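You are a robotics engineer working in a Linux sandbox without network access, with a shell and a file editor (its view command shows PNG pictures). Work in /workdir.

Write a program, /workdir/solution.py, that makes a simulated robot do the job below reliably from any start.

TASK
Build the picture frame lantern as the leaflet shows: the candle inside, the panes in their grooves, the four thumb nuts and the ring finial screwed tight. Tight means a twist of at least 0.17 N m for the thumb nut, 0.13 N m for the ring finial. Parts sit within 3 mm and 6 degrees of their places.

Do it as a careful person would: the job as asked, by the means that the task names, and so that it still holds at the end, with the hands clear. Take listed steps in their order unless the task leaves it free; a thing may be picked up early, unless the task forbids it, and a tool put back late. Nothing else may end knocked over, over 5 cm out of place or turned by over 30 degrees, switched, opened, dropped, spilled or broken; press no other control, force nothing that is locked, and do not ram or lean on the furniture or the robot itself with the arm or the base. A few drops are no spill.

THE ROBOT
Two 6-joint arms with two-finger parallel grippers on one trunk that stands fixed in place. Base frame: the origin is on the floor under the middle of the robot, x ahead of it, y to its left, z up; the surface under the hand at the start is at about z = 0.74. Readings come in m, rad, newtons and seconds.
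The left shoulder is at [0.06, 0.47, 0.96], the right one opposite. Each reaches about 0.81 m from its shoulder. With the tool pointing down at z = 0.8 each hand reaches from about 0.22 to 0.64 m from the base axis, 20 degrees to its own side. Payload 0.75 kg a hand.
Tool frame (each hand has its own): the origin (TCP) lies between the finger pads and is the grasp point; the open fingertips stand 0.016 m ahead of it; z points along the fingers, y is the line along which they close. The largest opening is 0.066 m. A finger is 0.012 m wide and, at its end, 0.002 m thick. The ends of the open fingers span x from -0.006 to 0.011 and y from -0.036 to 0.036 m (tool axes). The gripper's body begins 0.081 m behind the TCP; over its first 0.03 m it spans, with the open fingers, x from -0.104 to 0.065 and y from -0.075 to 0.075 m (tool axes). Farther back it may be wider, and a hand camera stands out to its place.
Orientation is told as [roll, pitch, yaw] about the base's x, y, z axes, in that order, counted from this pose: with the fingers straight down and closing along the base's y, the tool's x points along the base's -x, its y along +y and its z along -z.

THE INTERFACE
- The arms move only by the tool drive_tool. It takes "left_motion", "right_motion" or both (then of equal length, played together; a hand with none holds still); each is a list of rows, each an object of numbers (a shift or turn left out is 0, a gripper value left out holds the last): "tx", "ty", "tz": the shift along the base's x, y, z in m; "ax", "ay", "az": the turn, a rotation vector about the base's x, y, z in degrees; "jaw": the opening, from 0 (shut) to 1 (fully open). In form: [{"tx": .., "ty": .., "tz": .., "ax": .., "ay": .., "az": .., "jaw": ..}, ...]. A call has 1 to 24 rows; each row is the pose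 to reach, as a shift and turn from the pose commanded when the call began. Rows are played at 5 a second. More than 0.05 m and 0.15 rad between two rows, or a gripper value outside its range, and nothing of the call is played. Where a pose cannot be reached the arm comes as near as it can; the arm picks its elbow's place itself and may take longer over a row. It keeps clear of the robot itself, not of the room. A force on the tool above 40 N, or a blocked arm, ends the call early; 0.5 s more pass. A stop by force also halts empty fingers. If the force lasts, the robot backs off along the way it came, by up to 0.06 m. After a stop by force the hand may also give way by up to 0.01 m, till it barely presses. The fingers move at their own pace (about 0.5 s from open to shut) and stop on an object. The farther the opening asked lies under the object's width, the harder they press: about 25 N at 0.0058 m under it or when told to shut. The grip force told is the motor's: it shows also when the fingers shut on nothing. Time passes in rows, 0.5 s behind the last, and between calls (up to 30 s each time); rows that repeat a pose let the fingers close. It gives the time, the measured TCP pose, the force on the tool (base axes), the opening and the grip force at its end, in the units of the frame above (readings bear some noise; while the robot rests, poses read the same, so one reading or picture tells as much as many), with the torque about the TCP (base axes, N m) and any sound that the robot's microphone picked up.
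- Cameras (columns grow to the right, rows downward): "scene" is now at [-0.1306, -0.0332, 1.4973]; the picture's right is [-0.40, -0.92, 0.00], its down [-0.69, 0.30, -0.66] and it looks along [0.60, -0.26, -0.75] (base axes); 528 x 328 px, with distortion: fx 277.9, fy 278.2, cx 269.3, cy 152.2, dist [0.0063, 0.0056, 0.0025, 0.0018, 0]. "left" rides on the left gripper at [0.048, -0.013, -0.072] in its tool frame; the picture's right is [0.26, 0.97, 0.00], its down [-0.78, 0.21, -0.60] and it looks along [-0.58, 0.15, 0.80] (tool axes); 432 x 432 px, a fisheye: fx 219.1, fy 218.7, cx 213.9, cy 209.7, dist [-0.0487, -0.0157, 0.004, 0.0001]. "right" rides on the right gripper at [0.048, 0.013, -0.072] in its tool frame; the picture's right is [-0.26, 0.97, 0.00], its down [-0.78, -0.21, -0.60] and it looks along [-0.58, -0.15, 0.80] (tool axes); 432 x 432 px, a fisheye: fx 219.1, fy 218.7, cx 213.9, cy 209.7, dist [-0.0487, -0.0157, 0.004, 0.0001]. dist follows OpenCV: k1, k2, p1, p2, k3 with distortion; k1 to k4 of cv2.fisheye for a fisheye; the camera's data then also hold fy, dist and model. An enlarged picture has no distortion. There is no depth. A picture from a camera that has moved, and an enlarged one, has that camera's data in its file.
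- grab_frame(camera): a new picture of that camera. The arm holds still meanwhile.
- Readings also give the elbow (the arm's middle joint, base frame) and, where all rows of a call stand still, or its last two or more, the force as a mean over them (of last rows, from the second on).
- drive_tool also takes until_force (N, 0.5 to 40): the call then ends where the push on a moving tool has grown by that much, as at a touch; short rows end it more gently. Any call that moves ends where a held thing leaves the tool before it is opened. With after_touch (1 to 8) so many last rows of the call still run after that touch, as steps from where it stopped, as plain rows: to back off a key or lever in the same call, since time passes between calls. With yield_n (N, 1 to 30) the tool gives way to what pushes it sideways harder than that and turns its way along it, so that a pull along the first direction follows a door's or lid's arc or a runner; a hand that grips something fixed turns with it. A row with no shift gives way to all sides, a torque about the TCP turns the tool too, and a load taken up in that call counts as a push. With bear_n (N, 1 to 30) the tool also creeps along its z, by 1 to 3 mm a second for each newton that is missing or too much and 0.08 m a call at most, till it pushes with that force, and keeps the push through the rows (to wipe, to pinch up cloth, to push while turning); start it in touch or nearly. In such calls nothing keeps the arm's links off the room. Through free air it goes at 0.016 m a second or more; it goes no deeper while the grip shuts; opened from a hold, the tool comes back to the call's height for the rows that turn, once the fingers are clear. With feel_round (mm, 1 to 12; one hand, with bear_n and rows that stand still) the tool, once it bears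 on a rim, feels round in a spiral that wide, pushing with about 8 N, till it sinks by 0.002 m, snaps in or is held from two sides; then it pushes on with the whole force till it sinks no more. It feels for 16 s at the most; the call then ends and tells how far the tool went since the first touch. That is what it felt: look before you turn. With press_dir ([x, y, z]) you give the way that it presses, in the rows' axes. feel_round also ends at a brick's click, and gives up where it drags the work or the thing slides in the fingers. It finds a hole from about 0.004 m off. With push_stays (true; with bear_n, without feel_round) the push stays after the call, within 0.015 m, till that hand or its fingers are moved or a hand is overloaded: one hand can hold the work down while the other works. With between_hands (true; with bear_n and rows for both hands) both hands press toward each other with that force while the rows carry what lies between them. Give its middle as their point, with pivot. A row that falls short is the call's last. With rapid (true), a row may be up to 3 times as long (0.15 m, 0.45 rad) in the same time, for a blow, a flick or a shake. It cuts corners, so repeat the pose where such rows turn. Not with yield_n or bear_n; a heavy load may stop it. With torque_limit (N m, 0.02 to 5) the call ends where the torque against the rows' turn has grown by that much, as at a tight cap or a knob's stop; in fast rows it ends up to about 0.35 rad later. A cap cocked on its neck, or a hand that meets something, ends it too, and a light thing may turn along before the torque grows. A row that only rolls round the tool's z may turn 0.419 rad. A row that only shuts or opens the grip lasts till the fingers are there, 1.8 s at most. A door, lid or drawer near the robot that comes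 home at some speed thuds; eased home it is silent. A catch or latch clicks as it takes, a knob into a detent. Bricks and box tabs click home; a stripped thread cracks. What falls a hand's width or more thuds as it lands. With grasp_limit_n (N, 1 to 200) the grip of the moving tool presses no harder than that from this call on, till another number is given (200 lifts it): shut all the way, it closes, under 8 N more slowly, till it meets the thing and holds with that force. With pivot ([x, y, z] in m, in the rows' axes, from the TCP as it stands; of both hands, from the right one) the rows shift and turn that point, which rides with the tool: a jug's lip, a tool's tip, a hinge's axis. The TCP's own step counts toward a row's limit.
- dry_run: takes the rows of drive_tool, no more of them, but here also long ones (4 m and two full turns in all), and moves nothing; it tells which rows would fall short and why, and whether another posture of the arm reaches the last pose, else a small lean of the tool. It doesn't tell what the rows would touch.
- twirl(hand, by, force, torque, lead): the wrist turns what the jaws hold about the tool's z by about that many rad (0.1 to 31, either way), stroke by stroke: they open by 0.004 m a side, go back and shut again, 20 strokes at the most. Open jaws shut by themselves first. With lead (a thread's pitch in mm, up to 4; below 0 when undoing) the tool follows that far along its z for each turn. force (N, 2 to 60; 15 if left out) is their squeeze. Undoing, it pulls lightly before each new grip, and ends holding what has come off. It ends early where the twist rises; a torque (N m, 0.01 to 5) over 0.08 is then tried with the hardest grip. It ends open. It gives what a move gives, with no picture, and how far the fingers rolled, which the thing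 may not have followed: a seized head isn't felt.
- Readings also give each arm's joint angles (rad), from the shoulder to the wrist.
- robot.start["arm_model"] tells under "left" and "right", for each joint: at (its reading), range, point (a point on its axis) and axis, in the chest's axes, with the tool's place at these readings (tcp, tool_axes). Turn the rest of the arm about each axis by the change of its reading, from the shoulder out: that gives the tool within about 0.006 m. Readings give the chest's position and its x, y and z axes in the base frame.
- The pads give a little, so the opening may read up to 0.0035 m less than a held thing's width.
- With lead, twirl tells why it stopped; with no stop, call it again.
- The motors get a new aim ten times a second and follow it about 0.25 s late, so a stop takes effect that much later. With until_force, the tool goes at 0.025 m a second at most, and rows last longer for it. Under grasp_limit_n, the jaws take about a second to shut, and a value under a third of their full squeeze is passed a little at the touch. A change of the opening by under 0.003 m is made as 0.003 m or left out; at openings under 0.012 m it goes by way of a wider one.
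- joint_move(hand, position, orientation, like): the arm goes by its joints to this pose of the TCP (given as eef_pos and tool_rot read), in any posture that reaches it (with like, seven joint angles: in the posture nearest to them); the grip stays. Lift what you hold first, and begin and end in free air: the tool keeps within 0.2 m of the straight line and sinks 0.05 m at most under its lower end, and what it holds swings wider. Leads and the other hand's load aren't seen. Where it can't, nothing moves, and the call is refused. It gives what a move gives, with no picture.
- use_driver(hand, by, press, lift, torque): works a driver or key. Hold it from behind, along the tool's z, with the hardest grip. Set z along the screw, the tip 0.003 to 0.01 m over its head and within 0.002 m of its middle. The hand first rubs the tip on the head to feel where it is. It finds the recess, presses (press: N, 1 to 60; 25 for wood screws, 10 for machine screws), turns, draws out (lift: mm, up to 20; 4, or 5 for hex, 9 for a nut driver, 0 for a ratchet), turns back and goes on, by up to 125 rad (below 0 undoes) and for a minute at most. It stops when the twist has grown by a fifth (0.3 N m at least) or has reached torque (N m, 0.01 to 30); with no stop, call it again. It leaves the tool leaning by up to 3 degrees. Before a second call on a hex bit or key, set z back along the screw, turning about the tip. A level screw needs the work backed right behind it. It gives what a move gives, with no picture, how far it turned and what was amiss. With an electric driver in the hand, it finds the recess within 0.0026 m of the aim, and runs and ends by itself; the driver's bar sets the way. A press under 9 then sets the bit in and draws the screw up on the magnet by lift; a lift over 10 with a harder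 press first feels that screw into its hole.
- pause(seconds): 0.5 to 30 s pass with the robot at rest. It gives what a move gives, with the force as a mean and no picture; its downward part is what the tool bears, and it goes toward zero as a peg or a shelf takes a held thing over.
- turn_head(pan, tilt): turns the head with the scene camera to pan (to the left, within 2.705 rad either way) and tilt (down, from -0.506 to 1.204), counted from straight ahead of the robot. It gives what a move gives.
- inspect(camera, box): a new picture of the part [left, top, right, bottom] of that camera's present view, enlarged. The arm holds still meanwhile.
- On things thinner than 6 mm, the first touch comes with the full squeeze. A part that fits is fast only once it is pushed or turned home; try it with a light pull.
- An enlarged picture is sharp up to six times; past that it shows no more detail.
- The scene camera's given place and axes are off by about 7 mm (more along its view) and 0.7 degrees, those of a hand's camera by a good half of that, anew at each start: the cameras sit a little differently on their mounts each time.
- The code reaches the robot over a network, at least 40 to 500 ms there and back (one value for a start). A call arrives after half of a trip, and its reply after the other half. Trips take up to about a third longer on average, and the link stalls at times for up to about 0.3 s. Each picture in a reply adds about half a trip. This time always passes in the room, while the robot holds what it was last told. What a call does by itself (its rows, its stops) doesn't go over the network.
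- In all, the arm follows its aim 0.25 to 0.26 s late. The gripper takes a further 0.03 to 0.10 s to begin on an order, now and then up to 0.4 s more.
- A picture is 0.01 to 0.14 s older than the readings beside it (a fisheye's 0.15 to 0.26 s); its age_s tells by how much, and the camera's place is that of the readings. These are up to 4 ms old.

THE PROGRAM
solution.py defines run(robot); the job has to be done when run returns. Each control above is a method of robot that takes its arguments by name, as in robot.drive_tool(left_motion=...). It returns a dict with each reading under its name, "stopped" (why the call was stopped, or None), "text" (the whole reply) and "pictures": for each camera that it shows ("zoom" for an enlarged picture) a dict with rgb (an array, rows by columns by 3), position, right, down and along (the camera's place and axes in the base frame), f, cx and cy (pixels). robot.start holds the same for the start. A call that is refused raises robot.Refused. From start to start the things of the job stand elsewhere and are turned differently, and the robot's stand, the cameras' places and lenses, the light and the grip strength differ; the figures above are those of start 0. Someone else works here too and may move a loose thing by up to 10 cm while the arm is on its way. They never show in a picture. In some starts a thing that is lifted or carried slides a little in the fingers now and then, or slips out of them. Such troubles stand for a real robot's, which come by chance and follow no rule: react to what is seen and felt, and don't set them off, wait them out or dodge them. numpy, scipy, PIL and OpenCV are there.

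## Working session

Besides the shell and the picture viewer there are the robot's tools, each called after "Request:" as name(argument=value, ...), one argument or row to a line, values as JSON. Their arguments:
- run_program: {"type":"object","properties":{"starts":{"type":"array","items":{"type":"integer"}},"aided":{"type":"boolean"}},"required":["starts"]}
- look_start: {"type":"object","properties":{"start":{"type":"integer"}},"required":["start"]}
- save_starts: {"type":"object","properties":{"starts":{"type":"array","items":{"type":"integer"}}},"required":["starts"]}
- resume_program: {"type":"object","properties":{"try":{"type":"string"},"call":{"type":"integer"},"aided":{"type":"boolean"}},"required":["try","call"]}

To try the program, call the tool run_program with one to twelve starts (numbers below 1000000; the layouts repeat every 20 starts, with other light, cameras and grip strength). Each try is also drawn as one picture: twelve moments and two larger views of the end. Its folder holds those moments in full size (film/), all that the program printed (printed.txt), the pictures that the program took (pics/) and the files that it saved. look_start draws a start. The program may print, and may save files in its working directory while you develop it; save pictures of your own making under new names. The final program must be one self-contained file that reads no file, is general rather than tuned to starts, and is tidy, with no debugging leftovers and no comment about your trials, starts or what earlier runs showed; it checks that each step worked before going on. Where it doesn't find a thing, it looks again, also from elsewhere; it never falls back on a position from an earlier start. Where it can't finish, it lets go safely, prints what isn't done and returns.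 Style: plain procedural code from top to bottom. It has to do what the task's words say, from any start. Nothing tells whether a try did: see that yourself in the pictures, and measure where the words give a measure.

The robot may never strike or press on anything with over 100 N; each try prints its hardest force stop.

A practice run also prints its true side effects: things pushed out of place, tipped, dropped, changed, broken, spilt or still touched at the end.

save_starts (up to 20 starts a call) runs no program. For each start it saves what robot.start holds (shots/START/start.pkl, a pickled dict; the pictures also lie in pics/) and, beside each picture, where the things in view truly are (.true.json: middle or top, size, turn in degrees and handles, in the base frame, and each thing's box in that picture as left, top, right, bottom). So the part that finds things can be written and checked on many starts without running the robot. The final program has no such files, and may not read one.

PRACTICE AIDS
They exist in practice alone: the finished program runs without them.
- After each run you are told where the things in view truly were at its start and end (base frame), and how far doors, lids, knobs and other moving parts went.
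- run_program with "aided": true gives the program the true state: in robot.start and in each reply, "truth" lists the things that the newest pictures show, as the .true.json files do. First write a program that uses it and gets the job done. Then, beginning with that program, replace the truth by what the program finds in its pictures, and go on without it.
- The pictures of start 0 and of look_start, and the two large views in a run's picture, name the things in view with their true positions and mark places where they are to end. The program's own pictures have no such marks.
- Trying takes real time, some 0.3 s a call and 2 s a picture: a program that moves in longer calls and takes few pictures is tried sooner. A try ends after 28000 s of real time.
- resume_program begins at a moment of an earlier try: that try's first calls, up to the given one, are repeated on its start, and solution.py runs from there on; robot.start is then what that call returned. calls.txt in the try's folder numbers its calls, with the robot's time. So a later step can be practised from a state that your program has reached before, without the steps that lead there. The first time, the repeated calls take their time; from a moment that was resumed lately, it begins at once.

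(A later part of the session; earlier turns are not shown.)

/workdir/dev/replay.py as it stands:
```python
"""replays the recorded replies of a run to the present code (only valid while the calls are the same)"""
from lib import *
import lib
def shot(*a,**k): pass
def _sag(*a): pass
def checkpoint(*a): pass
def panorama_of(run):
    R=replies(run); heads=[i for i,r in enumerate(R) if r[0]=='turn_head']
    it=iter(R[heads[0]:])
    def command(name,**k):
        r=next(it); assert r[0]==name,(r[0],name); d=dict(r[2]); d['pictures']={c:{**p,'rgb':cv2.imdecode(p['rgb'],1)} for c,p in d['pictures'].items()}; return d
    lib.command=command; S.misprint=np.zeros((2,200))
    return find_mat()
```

```bash
cd /workdir; cat src/75_hunt.py; cat dev/devtools.py dev/lib.py dev/inject.py dev/r1.py dev/none.py dev/sub.py dev/hl.py
```

```text
# ---------------------------------------------------------------- finding a part that has fallen or was moved

CELL = 3 * MM


def viewpoints(centre):
    """Takes the hands to poses from which they see a place from several sides, and yields the arm at each."""
    count = 0
    for arm in sorted(S.arms, key=lambda arm: norm(arm.pivots[1] - centre)):
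        mount = camera_mount(arm)
        ray = FINGERS_DOWN[:3, :3] @ mount[:3, :3] @ rays(arm.lens, np.reshape(GRID_BOX, (2, 2)).mean(0))
        bearing = np.arctan2(*(arm.pivots[1] - centre)[1::-1])
        for side, slope in ((0, 30), (75, 30), (-75, 30), (150, 18), (-150, 18), (0, 0), (40, 42), (-40, 42)):
            sight = -apply(spin(bearing + side * DEG) @ spin(slope * DEG, Y), Z)
            rotation = frame(turn(unit(np.cross(ray, sight)) * np.arccos(ray @ sight))) @ FINGERS_DOWN
            tool = shift(*centre - 0.33 * sight - apply(rotation, mount[:3, 3])) @ rotation
            tool = shift(z=max(clear_height(None) + 0.03 - tool[2, 3], 0)) @ tool
            if count < 4 and strain(arm, tool, 0) < np.inf:
                move(arm, [reach(arm, tool)], OPEN)
                count += 1
                yield arm
        park(arm)
        if count > 2:
            return


def check_places(view):
    """Measures the lantern and the racks anew. A loose part that is no longer in its place counts as lost."""
    for parts in [built()] + [[part] for part in known() if not part.built and part.kind is not PEG]:
        form, others = joined(parts) if parts[0].built else parts[0].kind.racked, in_the_way(parts)
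        fit = fit_shape([(view, others)], form, parts[0].pose, spread(3, 0.3, 0.3, 3))
        note("check", parts[0].kind.name, fit.share, gap(fit.pose, parts[0].pose) * 1000)
        if parts[0].built and fit.share < 0.3:
            fit = search(view, BASE, [np.eye(4)], known(*parts)) or fit
        if fit.share > 0.3 and (parts[0].built or parts[0].kind not in KINDS):
            carry_along(parts, upright(fit.pose))
        elif 0 < fit.share < 0.25 and parts[0].kind in KINDS[1:]:
            parts[0].lost = True


def find_news(view, fingers):
    """Notes the edges in a picture that nothing known explains, and for each pixel the odds of an unknown thing."""
    mat = shape(block(S.mat / MM, (S.mat - MAT * Z) / MM))
    maps = edge_maps(view)
    old, taken = np.zeros(maps.shape, bool), ~silhouette(view, mat, np.eye(4))
    for form, pose in [(part.kind.form, part.pose) for part in known()] + [(mat, np.eye(4))]:
        seen, points, _ = visible_edges(view, form, pose, [])
        tangents, length = form.edges[seen, 3:6] @ pose[:3, :3].T, min(form.radius / 14, 0.03)
        for along in np.linspace(-length, length, int(length / MM) + 2):
            old[edge_spots(view, points + along * tangents, tangents)] = True
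        taken |= form is not mat and silhouette(view, form, pose)
    blind = view.rgb[..., 2] == 0
    for form, pose, _ in fingers:
        blind |= silhouette(view, form, pose)
    blind = ndimage.maximum_filter(blind, 11)
    view.news = maps * ~ndimage.maximum_filter(old, (3, 5, 5), mode="wrap") * ~blind
    blue = ndimage.binary_closing(is_blue(view.plain), border_value=1)
    strange = ndimage.binary_opening(~blue & ~ndimage.maximum_filter(taken, 5) & ~blind)
    odds = np.maximum(strange, view.news.max(0)) - ndimage.minimum_filter(blue, 5) * 1.5
    view.odds = np.pad(ndimage.gaussian_filter(ndimage.maximum_filter(odds, 3), 1)[1:-1, 1:-1], 1)


def evidence(views, centre):
    """The odds of an unknown thing in each cell round a place, and the cells."""
    low = np.maximum(centre - 0.17, S.mat.min(0) - [0.02, 0.06, 0.012])
    high = np.minimum(centre + [0.17, 0.17, 0.24], S.mat.max(0) + [0.06, 0.06, 0.25])
    cells = np.stack(np.meshgrid(*map(np.arange, low, high, [CELL] * 3), indexing="ij"), -1)
    odds = np.mean([view.odds[nearest_pixels(view, cells)] for view, _ in views], 0)
    odds[cells[..., 2] < ground(cells) - CELL] = -1
    for part in known():
        near = norm(cells - apply(part.pose, part.kind.form.middle)) < part.kind.form.radius
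        odds[near] -= inside(cells[near], part.kind.form, part.pose, -MM)
    return np.pad(odds[1:-1, 1:-1, 1:-1], 1, constant_values=-1), cells


def placed(points, poses):
    return points @ poses[:, :3, :3].transpose(0, 2, 1) + poses[:, None, :3, 3]


def scatter(form, odds, cells, chance, count):
    """Random poses that put a point of a shape in a likely cell. Half of them stand or lie level."""
    weights = (odds - 0.5 * odds.max()).clip(0).ravel() ** 2
    angles = chance.uniform(0, 2 * np.pi, (count, 3))
    angles[:, 1] = np.arccos(chance.uniform(-1, 1, count))
    angles[::2, 1:] = chance.integers(0, 4, (count // 2, 2)) * np.pi / 2
    poses = np.tile(np.eye(4), (count, 1, 1))
    poses[:, :3, :3] = Rotation.from_euler("ZYZ", angles).as_matrix()
    spots = cells.reshape(-1, 3)[chance.choice(odds.size, count, p=weights / weights.sum())]
    poses[:, :3, 3] = spots - placed(chance.choice(form.edges[:, :3], (count, 1)), poses)[:, 0]
    return poses


def climb(form, poses, score, chance, sizes, counts):
    """Improves unlike poses by random steps of shrinking size, while fewer and fewer go on; gives the best first."""
    for size, count in zip(np.geomspace(*sizes, 8), np.geomspace(*counts, 8).astype(int)):
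        poses = poses[np.argsort(-score(poses, size))]
        extents = (placed(form.corners[::len(form.corners) // 40 | 1], poses) @ CUBE.T).max(1)
        unlike = np.unique(extents // (2 * size + 3 * MM), axis=0, return_index=True)[1]
        poses = poses[np.sort(unlike)[:count]]
        for _ in range(4):
            trials = np.repeat(poses[:, None], int(np.sqrt(counts[0] / count) * 3), 1)
            steps = chance.normal(size=(*trials.shape[:2], 6)) * size * np.repeat([0.6, 0.8 / form.radius], 3)
            steps[:, 0] = 0
            trials[..., :3, 3] += trials[..., :3, :3] @ form.middle + steps[..., :3]
            turned = turn(steps[..., 3:].reshape(-1, 3)).reshape(len(poses), -1, 3, 3)
            trials[..., :3, :3] = turned @ poses[:, None, :3, :3]
            trials[..., :3, 3] -= trials[..., :3, :3] @ form.middle
            scores = score(trials.reshape(-1, 4, 4), size).reshape(len(poses), -1)
            poses = trials[np.arange(len(poses)), scores.argmax(1)]
    return poses[np.argsort(-score(poses, sizes[1]))]


def find_anywhere(views, form, centre, guesses):
    """The best fit of a shape, near one of the guesses or in any other pose, to what is new in pictures of a place."""
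    chance, (odds, cells) = np.random.default_rng(S.hunts), evidence(views, centre)
    edges = chance.permutation(form.edges)[:64]
    soft = ndimage.gaussian_filter(ndimage.maximum_filter(odds, 2), 0.7)
    blurred = {blur: [ndimage.gaussian_filter(ndimage.maximum_filter(view.news, (1, blur, blur)),
                                              (0.5, blur / 2, blur / 2), mode="wrap") for view, _ in views]
               for blur in (1, 3)}

    def filling(poses, size, count=32):
        index = ((placed(edges[:count, :3], poses) - cells[0, 0, 0]) / CELL + 0.5).astype(int)
        return (soft if size > CELL else odds).ravel()[np.ravel_multi_index(index.T, odds.shape, "clip")].mean(0)

    def matching(poses, size):
        points, tangents, total = placed(edges[:, :3], poses), edges[:, 3:6] @ poses[:, :3, :3].transpose(0, 2, 1), 0
        for (view, _), maps in zip(views, blurred[3 if size > 1.2 * MM else 1]):
            sideways = edges[:, 6:] * unit(np.cross(tangents, points - view.pose[:3, 3]))
            total += maps[edge_spots(view, points + sideways, tangents)].mean(1) / len(views)
        return total + 0.3 * filling(poses, 0)

    poses = np.concatenate([poses[np.argsort(-filling(poses, 1, 16))[:1000]]
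                            for poses in (scatter(form, odds, cells, chance, 100000) for _ in range(6))])
    if form.radius > 0.04:
        poses = climb(form, poses, filling, chance, (7 * MM, 2 * MM), (4000, 600))
    poses = climb(form, poses, matching, chance, (3 * MM, 0.5 * MM), (600, 24))
    others = [(part.kind.form, part.pose, 0.5 * MM) for part in known()]
    views = [(view, others + fingers) for view, fingers in views]
    fits = [fit_shape(views, form, pose, spread(1.5, 1.5, 2, 2)) for pose in [*poses, *guesses]]
    for fit in fits:
        fit.novelty = matching(fit.pose[None], 0)[0]
        fit.merit = fit.share * min(fit.count / 150, 1) * np.sqrt(np.clip(fit.novelty / 0.5, 0, 1.5))
    return max(fits, key=lambda fit: fit.merit)


def flipped(form, pose):
    return pose @ shift(*form.middle) @ spin(np.pi, Y) @ shift(*-form.middle)


def confirm(part):
    """Measures a found part in close pictures from several sides, and tells its ends apart."""
    form, views = part.kind.form, []
    for arm in viewpoints(apply(part.pose, form.middle)):
        look(arm)
        views += sights(arm, [part], False)
    views.append((close_up(None, apply(part.pose, form.corners)), in_the_way([part])))
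    fits = [fit_shape(views, form, pose, spread(1.5, 1.5, 2, 2)) for pose in (part.pose, flipped(form, part.pose))]
    fit = max(fits, key=lambda fit: (fit.share - 0.3) * fit.count + 15 * fit.pose[2, 2])
    note("CONFIRM", part.kind.name, [((one.share - 0.3) * one.count, one.pose[2, 2]) for one in fits], fit.shares, (apply(fit.pose, form.middle) - [0, 0, S.grid[2, 3]]) * 1000, fit.pose[:3, 2])
    shot("confirm", views, form, fit.pose)
    part.pose = flipped(form, fit.pose) if part.kind.reversible and fit.pose[2, 2] < 0 else fit.pose
    if is_level(part) and abs(part.pose[2, 3] - S.grid[2, 3]) < MM:
        part.pose = shift(z=S.grid[2, 3] - part.pose[2, 3]) @ upright(part.pose)
    part.heights = [part.pose[2, 3]]
    part.lost = fit.share < (0.3 if part.kind is RING else 0.42)


def hunt(part, seat):
    """Looks for a lost part where it was last and in its seat, then all over the mat."""
    last = apply(part.pose, part.kind.form.middle)
    places = np.linspace(S.mat[np.argsort(S.mat[:, 1])[:2]].mean(0), S.mat[np.argsort(S.mat[:, 1])[2:]].mean(0), 9)[1::2]
    guesses = [seat] + [holder.pose for holder in known() if holder.kind is HOLDER and part.kind is PANE]
    for centre in [last, *places[np.argsort(norm(places - last))]]:
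        centre, S.hunts = np.r_[centre[:2], S.grid[2, 3] + 0.03], S.hunts + 1
        views = [(S.overview, [])] + [(look(arm), hand_shapes(tool_pose(arm), arm.opening, 2 * MM)[:2])
                                      for arm in viewpoints(centre)]
        for view, fingers in views:
            find_news(view, fingers)
        fit = find_anywhere(views, part.kind.form, centre, guesses)
        note("HUNT", part.kind.name, centre * 1000, fit.share, fit.novelty, fit.merit, fit.pose[:3, 3] * 1000, fit.pose[:3, 2])
        keep_views(views, part)
        if fit.merit > 0.33:
            part.pose = fit.pose
            confirm(part)
            if not part.lost:
                return


import pickle, time, os, re
np.set_printoptions(precision=2, suppress=True, linewidth=250)
_T0 = time.time(); _N = [0, 0.0, 0]
def note(*a):
    with open('log.txt', 'a') as f:
        print(f'[{_N[0]} {_N[1]:.0f}s]', *[round(float(x), 2) if isinstance(x, (float, np.floating)) else x for x in a], file=f)
_command = command
def command(name, **k):
    r = _command(name, **k); _N[0] += 1; _keep(name, k, r); _N[1] = r.get('time_s', _N[1])
    if name == 'twirl' or r.get('stopped') or 'sound' in r.get('text', '').lower() or 'out of reach' in r.get('text', ''): note('REPLY', name, [l for l in r['text'].split('\n') if not re.match('(left_|right_|chest|head|time_s)', l)])
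    return r
def shot(tag, views, form, pose, size=400):
    ims = []
    for view, others in views:
        _, p, _ = visible_edges(view, form, pose, others)
        allp = project(view, apply(pose, form.corners)); lo = np.maximum(allp.min(0) - 12, 0); hi = np.minimum(allp.max(0) + 12, view.rgb.shape[1::-1])
        if (hi - lo).min() < 10: lo, hi = np.zeros(2), np.array(view.rgb.shape[1::-1])
        k = size / (hi - lo).max(); M = np.c_[np.eye(2) * k, size / 2 - k * (lo + hi) / 2]
        im = cv2.warpAffine(view.rgb.clip(0, 255).astype(np.uint8), M, (size, size), flags=cv2.INTER_CUBIC)
        for u in project(view, p) * k + M[:, 2] if len(p) else []: cv2.circle(im, (int(u[0] * 16), int(u[1] * 16)), 16, (255, 0, 0), -1, cv2.LINE_AA, 4)
        ims.append(im)
    os.makedirs('shots', exist_ok=True); _N[2] += 1
    cv2.imwrite(f'shots/{_N[0]:04d}_{tag}.jpg'.replace(' ', '_'), np.concatenate(ims, 1)[..., ::-1])
class _P(pickle.Pickler):
    def persistent_id(self, o):
        for k in KINDS+[HOLDER,CROSS,BARS,PEG]:
            if o is k: return k.name
class _U(pickle.Unpickler):
    def persistent_load(self, n): return [k for k in KINDS+[HOLDER,CROSS,BARS,PEG] if k.name == n][0]
def checkpoint(tag):
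    _P(open(f'cp_{_N[0]:04d}_{tag}.pkl'.replace(' ', '_'), 'wb')).dump(({**{k: v for k, v in vars(S).items() if k not in ('robot','overview')}, '_steps':[st.part for st in LEAFLET]}, _N[0]))
def restore(path):
    d, n = _U(open(path, 'rb')).load(); vars(S).update(d); _N[0] = n
    for st,p in zip(LEAFLET,d['_steps']): st.part=p
_set_up = set_up
def set_up(robot):
    if not os.environ.get('REPLAY'): pickle.dump({k: v for k, v in robot.start.items() if k != 'truth'}, open('start.pkl', 'wb'))
    _set_up(robot)
def _keep(name, k, r):
    d = {a: b for a, b in r.items() if a not in ('pictures', 'truth', 'arm_model')}
    d['pictures'] = {c: {**p, 'rgb': cv2.imencode('.png', np.asarray(p['rgb'], np.uint8), [cv2.IMWRITE_PNG_COMPRESSION, 1])[1]} for c, p in (r.get('pictures') or {}).items()}
    if not os.environ.get('REPLAY'): pickle.dump((name, k, d), open('replies.pkl', 'ab'))
def _sag(arm, ways): pickle.dump((arm.name, _N[0], ways, arm.aim - arm.joints, arm.joints.copy(), arm.held and arm.held.kind.name), open('sag.pkl', 'ab'))
def keep_views(views, part):
    keep = [({k: (v.clip(0, 255).astype(np.uint8) if k == 'rgb' else v) for k, v in vars(one).items() if k in ('rgb', 'pose', 'told', 'focal', 'centre', 'fisheye')}, [(pose, margin) for _, pose, margin in others]) for one, others in views]
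    pickle.dump((keep, [i for i, p in enumerate(S.parts) if p is part][0]), open(f'hunt_{_N[0]:04d}.pkl', 'wb')); checkpoint('hunt')
import sys,glob,json,pickle,time,re
from PIL import Image
import os
for f in sorted(glob.glob('/workdir/src/*.py')):
    exec(compile(open(f).read(),f,'exec'))
from plot import panel,sheet
np.set_printoptions(precision=2,suppress=True,linewidth=170)
S.grid=shift(0.003,-0.007,0.746); S.misprint=np.zeros((2,200))
def load(path):
    c=json.load(open(path+'.json')); c={k:(np.array(v) if isinstance(v,list) else v) for k,v in c.items()}
    c['rgb']=np.array(Image.open(path+'.png').convert('RGB')); return make_view(c)
def overlay(view,items,scale=2,crop=None):
    im=cv2.resize(np.asarray(view.rgb).clip(0,255).astype(np.uint8),None,fx=scale,fy=scale,interpolation=cv2.INTER_CUBIC); allp=[]
    for it in items:
        form,pose,others=it[:3]; col=it[3] if len(it)>3 else (255,0,0)
        _,p,a=visible_edges(view,form,pose,others)
        if not len(p): continue
        uv=(project(view,p)+0.5)*scale-0.5; allp.append(uv)
        for u in uv: cv2.circle(im,(int(u[0]*16),int(u[1]*16)),14,col,-1,cv2.LINE_AA,4)
    if crop and allp:
        a=np.concatenate(allp); c=(a.min(0)+a.max(0))/2; r=(a.max(0)-a.min(0)).max()/2+15
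        M=np.array([[crop/2/r,0,crop/2-c[0]*crop/2/r],[0,crop/2/r,crop/2-c[1]*crop/2/r]])
        im=cv2.warpAffine(np.asarray(view.rgb).clip(0,255).astype(np.uint8),M@np.array([[scale,0,(scale-1)/2],[0,scale,(scale-1)/2],[0,0,1]]),(crop,crop),flags=cv2.INTER_CUBIC)
        for it,uv in zip([i for i in items],allp):
            for u in uv@M[:,:2].T+M[:,2]: cv2.circle(im,(int(u[0]*16),int(u[1]*16)),14,it[3] if len(it)>3 else (255,0,0),-1,cv2.LINE_AA,4)
    return im

def note(*a): print(*[round(float(x), 2) if isinstance(x, (float, np.floating)) else x for x in a])
def replies(run):
    f=open(f'/workdir/runs/{run}/replies.pkl','rb'); out=[]
    while True:
        try: out.append(pickle.load(f))
        except EOFError: return out
def picture(r):
    p=dict(list(r[2]['pictures'].values())[0]); p['rgb']=cv2.imdecode(p['rgb'],1); return p
class _U(pickle.Unpickler):
    def persistent_load(self, n): return [k for k in KINDS+[HOLDER,CROSS,BARS,PEG] if k.name == n][0]
def restore(path):
    d, n = _U(open(path, 'rb')).load(); vars(S).update(d); return n

def shot(*a,**k): pass
def _sag(*a): pass
def checkpoint(*a): pass
def resume(run,n,path=None):
    """state before call n+1 of a run (made by rp.py), with the following replies fed to command()"""
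    run=os.path.basename(glob.glob('/workdir/runs/'+run+'*')[0])
    path=path or (glob.glob(f'/workdir/runs/{run}/cp_{n:04d}_*')+glob.glob(f'/tmp/cp/{run}/cp_{n:04d}_*'))[0]
    restore(path)
    for st,p in zip(LEAFLET,S._steps): st.part=p
    it=iter(replies(run)[n:])
    class R:
        def __getattr__(s,call):
            def f(**k):
                r=next(it); assert r[0]==call,(r[0],call); d=dict(r[2]); d['pictures']={c:{**p,'rgb':cv2.imdecode(p['rgb'],1)} for c,p in d['pictures'].items()}; return d
            return f
    S.robot=R()
def keep_views(*a): pass
S.hunts=0

_play = play; DROP_IN = [None]
def play(arm, aims, jaw, **options):
    """development only: opens the hand after so many carrying rows"""
    import inspect as _i
    carrying = arm.held is not None and DROP_IN[0] is not None and any(f.function in ('rise', 'travel') for f in _i.stack(0))
    if carrying and DROP_IN[0] >= len(aims): DROP_IN[0] -= len(aims)
    elif carrying:
        k, DROP_IN[0], start, rows = DROP_IN[0], None, forward(arm, arm.aim)[0], []
        for n, aim in enumerate((list(aims) + [aims[-1]] * 3)[:min(k + 3, 24)]):
            step = gap(forward(arm, aim)[0], start)
            rows.append(dict(zip(("tx", "ty", "tz", "ax", "ay", "az"), map(float, np.r_[step[:3], step[3:] / DEG]))))
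            if n >= min(k, 21): rows[-1]['jaw'] = float(min((arm.width + 0.02) / OPEN, 1))
        command('drive_tool', **{arm.name + '_motion': rows}); arm.aim = arm.joints.copy()
        note('DROPPED', arm.held.kind.name, arm.held.pose[:3, 3] * 1000)
        lose_hold(arm)
    return _play(arm, aims, jaw, **options)
def ticket(name):
    os.makedirs('/tmp/tickets/' + name, exist_ok=True)
    for n in range(999):
        try: os.mkdir(f'/tmp/tickets/{name}/{n}'); return n
        except FileExistsError: pass
exec(open('/workdir/dev/h0.py').read().split('_run = run')[0])
def ortho(p):
    l, _, r = np.linalg.svd(p[:3, :3]); return frame(l @ r, p[:3, 3])
def run(robot):
    restore('/workdir/runs/034_start24/cp_0958_step18.pkl'); S.robot = robot
    for p in S.parts: p.pose = ortho(p.pose)
    for step in LEAFLET[:18]: step.support = the(step.on)
    S.parts[0].pose[2, 3] = S.grid[2, 3]
    try: install(LEAFLET[18])
    except Trouble as e: note('TROUBLE', e)
    checkpoint('end'); withdraw(S.builder)

def sub(path,a,b,count=1):
    path='/workdir/'+path; s=open(path).read(); assert a in s,(path,a); open(path,'w').write(s.replace(a,b,count))
def between(path,a,b,new):
    path='/workdir/'+path; s=open(path).read(); i=s.index(a); j=s.index(b,i) if b else len(s); open(path,'w').write(s[:i]+new+s[j:])
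from lib import *
def load_case(path):
    restore(path.replace('hunt_','cp_').replace('.pkl','_hunt.pkl')); keep,i=pickle.load(open(path,'rb'))
    views=[(SimpleNamespace(**{**v,'rgb':v['rgb'].astype(np.float32),'slopes':None}),[(FINGER,p,m) for p,m in o]) for v,o in keep]
    part=S.parts[i]; part.lost=True; centre=apply(part.pose,part.kind.form.middle); centre[2]=S.grid[2,3]+0.03
    return views,part,centre,i
```

```bash
cd /workdir; cat dev/t14.py dev/t6.py dev/h0.py dev/lg.sh; ls runs | tail -40 | tr '\n' ' '; ls runs/038_start56 | tr '\n' ' '; grep -l "left the tool" runs/*/log.txt | tr '\n' ' '
```

```text
from lib import *
import lib
def fmove(arm,path,*a,**k):
    p=np.array([arm.joints,*path]); P=np.array([tool_pose(arm,j)[:3,3] for j in p])
    print('   n',len(p),'maxjump',abs(np.diff(p,axis=0)).max(0),'len',norm(np.diff(P,axis=0)).sum().round(2),'xmax',P[:,0].max().round(3))
lib.move=fmove
for i,path in enumerate(sorted(glob.glob('/workdir/runs/034_start24/cp_*fetched*'))):
    restore(path); step=LEAFLET[i]; arm=S.builder; part=arm.held
    for a in S.arms:
        if a.held is not None: a.held=[p for p in S.parts if p is a.held][0]
    arm.joints=reach(arm,shift(z=S.grid[2,3]+part.kind.raised-lowest(part.kind.form,part.pose))@tool_pose(arm))
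    target=the(step.on).pose@step.pose
    target=min([target@t for t in turns(part.kind)],key=lambda t:strain(arm,t@arm.grip,0.03))
    t=time.time(); carry(arm,column(arm,target@arm.grip,step.entry+0.025)[-1]); print('   ',round(time.time()-t,2),'s')
from replay import *
v=panorama_of('025_start5'); lib.note=lambda *a:0
survey(v); parts=S.parts
restore('/workdir/runs/025_start5/cp_0449_step11.pkl'); S.parts=parts; S.overview=v
for a in S.arms: a.width=0; a.held=None
pickle.dump(0,open('/tmp/x','wb'))
lib.note=note
lib.withdraw=lambda a:0; lib.panorama=lambda: v
class Stop(Exception): pass
def fpick(arm,part,way): arm.held=part; arm.grip=way.grip
def fleave(arm,target,holder): arm.held.pose=target; arm.held=None
lib.pick=fpick; lib.leave=fleave
print('shortfall',shortfall(S.builder)*1000); carry_along(built(),shift(*shortfall(S.builder))@the(BASE).pose)
g=rod_hold(shift(-0.018,-0.015)@the(BASE).pose); print(g[0].name,g[1][:3,3],leaning(g[1])/DEG)
for step in LEAFLET:
    t=time.time(); step.support=the(step.on)
    part=min((p for p in S.parts if p.kind is step.kind and not p.built),key=lambda p:norm(p.pose[:3,3]-the(BASE).pose[:3,3]))
    part.pose=upright(part.pose)
    try: target=fetch(part,step)
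    except Trouble as e: print(e); target=step.support.pose@step.pose
    part.pose=target; part.built=True; S.builder.held=None; print('   ',round(time.time()-t,1),'s')
class Done(BaseException): pass
def hunt(part):
    view = S.overview
    fit = search(view, part.kind, [shift(z=h) for h in np.unique([0, part.kind.raised])], known())
    note('search', part.kind.name, fit and fit.share, fit and fit.pose[:3, 3] * 1000)
    centre = apply(part.pose, part.kind.form.middle); centre[2] = S.grid[2, 3] + 0.03
    views = [(view, [])] + look_round(centre)
    keep = [({k: (v.astype(np.uint8) if k == 'rgb' else v) for k, v in {**vars(one), 'rgb': one.rgb.clip(0, 255)}.items() if k in ('rgb', 'pose', 'told', 'focal', 'centre', 'fisheye')}, [(pose, margin) for _, pose, margin in others]) for one, others in views]
    pickle.dump((keep, [i for i, p in enumerate(S.parts) if p is part][0]), open(f'hunt_{_N[0]:04d}.pkl', 'wb')); checkpoint('hunt')
    if fit is None or fit.share < 0.5: raise Done()
    part.pose, part.lost, part.heights = upright(fit.pose), False, [fit.pose[2, 3]]
_run = run
def run(robot):
    try: _run(robot)
    except Done: pass
#!/bin/bash
# short view of a run's log
grep -v "\] look\|\] inch\|\] cal\|\] cell\|\] found" /workdir/runs/$1*/log.txt | sed 's/  */ /g' | cut -c1-${2:-150}
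024_start3 025_start1 025_start2 025_start4 025_start5 026_start4 027_start4 028_start4 029_start4 030_start4 031_start2 031_start4 032_start2 032_start4 033_start4 034_start21 034_start22 034_start24 034_start25 034_start26 034_start27 036_start24 037_start40 037_start41 037_start42 037_start43 037_start44 037_start45 037_start46 037_start47 037_start48 037_start49 037_start50 037_start51 038_start52 038_start53 038_start54 038_start55 038_start56 038_start57 calls.txt cp_0120_fetched.pkl cp_0135_step1.pkl cp_0144_fetched.pkl cp_0160_step2.pkl cp_0199_fetched.pkl cp_0214_step3.pkl cp_0222_fetched.pkl cp_0241_step4.pkl cp_0249_fetched.pkl cp_0269_step5.pkl cp_0280_fetched.pkl cp_0299_step6.pkl cp_0307_fetched.pkl cp_0326_step7.pkl cp_0334_fetched.pkl cp_0352_step8.pkl cp_0360_fetched.pkl cp_0379_step9.pkl cp_0388_fetched.pkl cp_0409_step10.pkl cp_0418_fetched.pkl cp_0437_step11.pkl cp_0476_fetched.pkl cp_0492_step12.pkl cp_0501_fetched.pkl cp_0512_screw.pkl cp_0566_step13.pkl cp_0577_fetched.pkl cp_0589_screw.pkl cp_0660_step14.pkl cp_0671_fetched.pkl cp_0692_screw.pkl cp_0745_step15.pkl cp_0755_fetched.pkl cp_0775_screw.pkl cp_0836_step16.pkl cp_0849_fetched.pkl cp_0864_step17.pkl cp_0873_fetched.pkl cp_0888_step18.pkl cp_0898_fetched.pkl cp_0911_screw.pkl cp_1017_step19.pkl film film.png log.txt pics printed.txt replies.pkl sag.pkl shots solution.py start.pkl runs/024_start3/log.txt runs/025_start2/log.txt runs/025_start5/log.txt runs/034_start25/log.txt runs/038_start52/log.txt runs/038_start53/log.txt runs/038_start55/log.txt runs/038_start57/log.txt 
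```

View /workdir/start0/pics/000_scene.png

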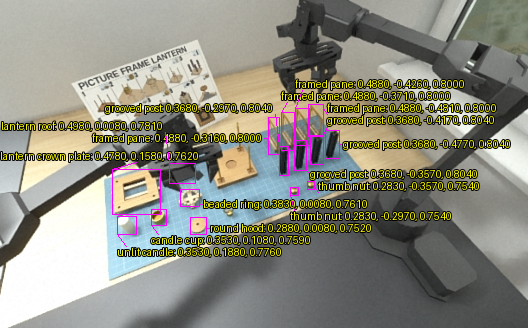

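```bash
cd /workdir; for r in runs/024_start3 runs/025_start2 runs/025_start5 runs/034_start2* runs/038*; do echo "== $r"; grep -h "TROUBLE\|left the tool\|CONFIRM" $r/log.txt | sed 's/  */ /g' | cut -c1-230; done; bash dev/lg.sh 038_start55 | awk -F'[][ ]' '$2>=1035 && $2<=1075' | cut -c1-170
```

```text
== runs/024_start3
[393 592s] REPLY drive_tool stopped in row 16 (right hand): the held thing left the tool; the commanded pose is now the measured one time_s: 591.6 | None
[393 592s] TROUBLE the right arm was stopped on its way
== runs/025_start2
[472 863s] REPLY drive_tool stopped in row 14 (left hand): the held thing left the tool; the commanded pose is now the measured one time_s: 862.6 | None
[472 863s] TROUBLE the left arm was stopped on its way
[562 1045s] TROUBLE the thumb nut is off its thread
== runs/025_start5
[249 421s] REPLY drive_tool stopped in row 4 (right hand): the held thing left the tool; the commanded pose is now the measured one time_s: 420.9 | None
[249 421s] TROUBLE the right arm was stopped on its way
[461 694s] TROUBLE the crown plate cannot be reached
== runs/034_start21
[247 414s] TROUBLE the base is not where it was
[449 703s] TROUBLE the pane sits askew in the hand
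== runs/034_start22
[350 730s] TROUBLE the pane sits askew in the hand
[380 787s] TROUBLE the pane is not where it was
[408 838s] TROUBLE the pane is not where it was
[436 891s] TROUBLE the pane is not where it was
[464 941s] TROUBLE the pane is not where it was
[492 992s] TROUBLE the pane is not where it was
[520 1043s] TROUBLE the pane is not where it was
== runs/034_start24
[112 269s] TROUBLE the candle cup is not where it was
[969 1780s] TROUBLE the ring finial cannot be reached
[1006 1857s] TROUBLE the ring finial cannot be reached
[1043 1933s] TROUBLE the ring finial cannot be reached
[1080 2011s] TROUBLE the ring finial cannot be reached
[1117 2094s] TROUBLE the ring finial cannot be reached
[1154 2186s] TROUBLE the ring finial cannot be reached
[1191 2280s] TROUBLE the ring finial cannot be reached
== runs/034_start25
[569 981s] REPLY drive_tool ["right joints allow a turn about the tool's z of: [0.873, -5.061]", 'stopped in row 13 (right hand): the held thing left the tool; the commanded pose is now the measured one']
[569 981s] TROUBLE the thumb nut is not in the hand
== runs/034_start26
[360 738s] TROUBLE the pane sits askew in the hand
[390 795s] TROUBLE the pane is not where it was
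[418 844s] TROUBLE the pane is not where it was
[448 901s] TROUBLE the pane is not where it was
[478 956s] TROUBLE the pane is not where it was
[508 1012s] TROUBLE the pane is not where it was
[538 1069s] TROUBLE the pane is not where it was
== runs/034_start27
[369 666s] TROUBLE the pane sits askew in the hand
[399 714s] TROUBLE the pane is not where it was
[427 757s] TROUBLE the pane is not where it was
[455 799s] TROUBLE the pane is not where it was
[483 842s] TROUBLE the pane is not where it was
[511 884s] TROUBLE the pane is not where it was
[539 927s] TROUBLE the pane is not where it was
== runs/038_start52
[287 491s] REPLY drive_tool ["right joints allow a turn about the tool's z of: [2.269, -3.665]", 'heard: thud', 'stopped in row 13 (right hand): the held thing left the tool; the commanded pose is now the measured one']
[287 491s] TROUBLE the post is not in the hand
[327 550s] CONFIRM post [(np.float64(214.6767584494326), np.float64(-0.9999980521060937)), (np.float64(267.85032914034383), np.float64(0.9999968770643267))] [0.74 0.78 0.75 0.6 0.68] [ 384.46 -264.56 57.87] [-0. 0. 1.]
== runs/038_start53
[219 368s] REPLY drive_tool ["right joints allow a turn about the tool's z of: [2.269, -3.665]", 'heard: thud', 'stopped in row 8 (right hand): the held thing left the tool; the commanded pose is now the measured one']
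[219 368s] TROUBLE the post is not in the hand
[259 425s] CONFIRM post [(np.float64(175.22867382783664), np.float64(0.003339160425033119)), (np.float64(167.76025934772994), np.float64(-0.002905820008002029))] [0.57 0.36 0.63 0.7 0.67] [ 481.13 -269.24 10. ] [-0.98 -0.18 0. ]
[270 428s] TROUBLE the post cannot be reached
[310 487s] CONFIRM post [(np.float64(168.103827621651), np.float64(-0.0027701021291116333)), (np.float64(176.37829931899418), np.float64(0.003246379459722922))] [0.57 0.35 0.64 0.71 0.67] [ 481.13 -269.22 10.05] [-0.98 -0.18 0. ]
[321 490s] TROUBLE the post cannot be reached
[361 548s] CONFIRM post [(np.float64(160.99634133208605), np.float64(-0.002648324916079686)), (np.float64(170.3236188030606), np.float64(0.0033437239286840553))] [0.58 0.38 0.65 0.65 0.66] [ 481.2 -269.22 10. ] [-0.98 -0.18 0. ]
[372 552s] TROUBLE the post cannot be reached
[412 609s] CONFIRM post [(np.float64(157.53005351914368), np.float64(-0.002148389515115772)), (np.float64(163.81513158906438), np.float64(0.0026267758300953475))] [0.56 0.34 0.62 0.7 0.66] [ 481.15 -269.2 10.07] [-0.98 -0.18 0. ]
[423 612s] TROUBLE the post cannot be reached
[463 671s] CONFIRM post [(np.float64(163.11265124801608), np.float64(-0.0018824938342382408)), (np.float64(170.23249276876018), np.float64(0.002271472791931416))] [0.57 0.33 0.62 0.7 0.66] [ 481.13 -269.24 10.07] [-0.98 -0.19 0. ]
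[474 674s] TROUBLE the post cannot be reached
[514 733s] CONFIRM post [(np.float64(162.1929226887295), np.float64(-0.0036938660662505737)), (np.float64(171.11279870354653), np.float64(0.004142087153344122))] [0.56 0.29 0.65 0.68 0.68] [ 481.12 -269.29 9.88] [-0.98 -0.18 0. ]
[525 736s] TROUBLE the post cannot be reached
== runs/038_start54
[93 196s] TROUBLE the candle cup is not where it was
[134 263s] CONFIRM candle cup [(np.float64(207.53520247823536), np.float64(0.9999863972527502)), (np.float64(98.21199164343136), np.float64(-0.9999755358810241))] [0.65 0.56 0.72 0.54 0.44] [305.86 165.69 12.84] [-0.01 0. 1. ]
[276 464s] TROUBLE the beaded ring does not go in
[290 469s] TROUBLE there is no room for the beaded ring
[304 476s] TROUBLE there is no room for the beaded ring
[318 483s] TROUBLE there is no room for the beaded ring
[332 490s] TROUBLE there is no room for the beaded ring
[346 497s] TROUBLE there is no room for the beaded ring
[360 504s] TROUBLE there is no room for the beaded ring
== runs/038_start55
[689 1112s] REPLY drive_tool ["right joints allow a turn about the tool's z of: [4.538, -1.396]", 'stopped in row 1 (right hand): the held thing left the tool; the commanded pose is now the measured one']
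[689 1112s] TROUBLE the thumb nut is not in the hand
[726 1174s] CONFIRM thumb nut [(np.float64(77.25125693021715), np.float64(0.9999464911401581)), (np.float64(58.54574790907379), np.float64(-0.9999443421490075))] [0.6 0.58 0.7 0.5 ] [ 478.03 -119.82 142.75] [-0.01 -0.01 1. ]
[748 1207s] REPLY drive_tool ["right joints allow a turn about the tool's z of: [4.538, -1.571]", 'stopped in row 1 (right hand): the held thing left the tool; the commanded pose is now the measured one']
[748 1207s] TROUBLE the thumb nut is not in the hand
[785 1269s] CONFIRM thumb nut [(np.float64(62.35918692465001), np.float64(0.999969238705654)), (np.float64(41.5451933229181), np.float64(-0.9999323884881707))] [0.24 0.7 0.72 0.49] [ 478.4 -118.24 142.79] [-0.01 -0.01 1. ]
[804 1298s] REPLY drive_tool ["right joints allow a turn about the tool's z of: [4.538, -1.396]", 'stopped in row 1 (right hand): the held thing left the tool; the commanded pose is now the measured one']
[804 1298s] TROUBLE the thumb nut is not in the hand
[841 1361s] CONFIRM thumb nut [(np.float64(85.42580715705553), np.float64(0.9999650196960104)), (np.float64(62.88480605058667), np.float64(-0.9999295969542634))] [0.64 0.7 0.68 0.48] [ 478.62 -117.59 142.71] [-0.01 -0.01 1. ]
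[1050 1714s] TROUBLE the roof is not in the hand
[1089 1783s] CONFIRM roof [(np.float64(349.178629592982), np.float64(0.9999995554312477)), (np.float64(-71.32047298073077), np.float64(-0.9990106362273834))] [0.72 0.72 0.69 0.53] [452.34 -20.1 34.58] [-0. -0. 1.]
== runs/038_start56
== runs/038_start57
[509 762s] REPLY drive_tool ["right joints allow a turn about the tool's z of: [2.443, -3.491]", 'stopped in row 5 (right hand): the held thing left the tool; the commanded pose is now the measured one']
[509 762s] TROUBLE the thumb nut is not in the hand
[550 822s] CONFIRM thumb nut [(np.float64(123.7125069709743), np.float64(0.9999998186396207)), (np.float64(78.99156473732741), np.float64(-0.9999975163256418))] [0.73 0.73 0.71 0.74 0.48] [ 301.54 -298.72 6.52] [0. 0. 1.]
[859 1330s] REPLY drive_tool ["right joints allow a turn about the tool's z of: [4.189, -1.745]", 'stopped in row 1 (right hand): the held thing left the tool; the commanded pose is now the measured one']
[859 1330s] TROUBLE the thumb nut is not in the hand
[901 1396s] CONFIRM thumb nut [(np.float64(108.30213451155275), np.float64(0.9999861081875352)), (np.float64(65.82467811573476), np.float64(-0.9999859919121434))] [0.69 0.71 0.59 0.59 0.56] [ 368.95 -212.57 142.49] [-0. -0. 1.]
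[1035 1688s] roll -5.32 True -2.6 [ 0.04 -0.01 -0.05] [0.7 0.4 1. ] 35.8 0.1
[1036 1688s] fit thumb nut [0.76] [-0.43 -0.72 0.22 0.08 1.75 0. ]
[1036 1688s] HEIGHT [ 3.44 -2.8 0.53 0.32 0.22 -492.76]
[1039 1690s] seat [0.7 0.64] [ 2.21 -3.78 0.02 -0.01 -0.01 24.67]
[1041 1693s] PLAN roof 8.11 -0.89 -1.58 30.0
[1047 1706s] fit roof [0.76 0.5 ] [ 0.55 0.19 0.2 1.68 -2.63 -2.21]
[1048 1710s] settle 0 [-0.29 -1.84 -3.26 -7.41 3.95 1.88] [ 0.66 -2.16 3.51 1.61 -1.27 -2.48]
[1049 1712s] settle 1 [ 0.38 -0.76 -1.14 -4.55 -4.81 -1.97] [ 1.25 -0.79 4.21 -3.57 -1.3 1.14]
[1050 1714s] closed roof 0.0 25.9
[1050 1714s] TROUBLE the roof is not in the hand
[1069 1731s] check base 0.61 [ 0.59 0.32 -0.09 1.3 -1.07 1.53]
[1069 1731s] check hood 0.68 [ 0.16 0.31 0. 0.05 -0.25 -0.07]
[1069 1731s] check ring finial 0.73 [ 0.19 0.41 -0. -0.36 0.4 -2.28]
[1069 1731s] check pair of bars 0.69 [0.13 0.22 0.01 0.15 0.95 0.94]
[1069 1731s] check pane holder 0.72 [ 0.21 0.2 0.01 -0.85 -1.44 1.08]
[1069 1731s] check pane holder 0.74 [ 0.24 0.21 0.01 -0.65 -1.4 0.6 ]
[1069 1731s] check pane holder 0.74 [ 0.1 0.23 0. -0.85 -0.94 1.33]
[1069 1731s] check pane holder 0.74 [ 0.09 0.19 0. -0.78 -1.02 0.42]
[1069 1731s] check cross 0.4 [0.1 0.11 0. 0.35 0.03 3.67]
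```

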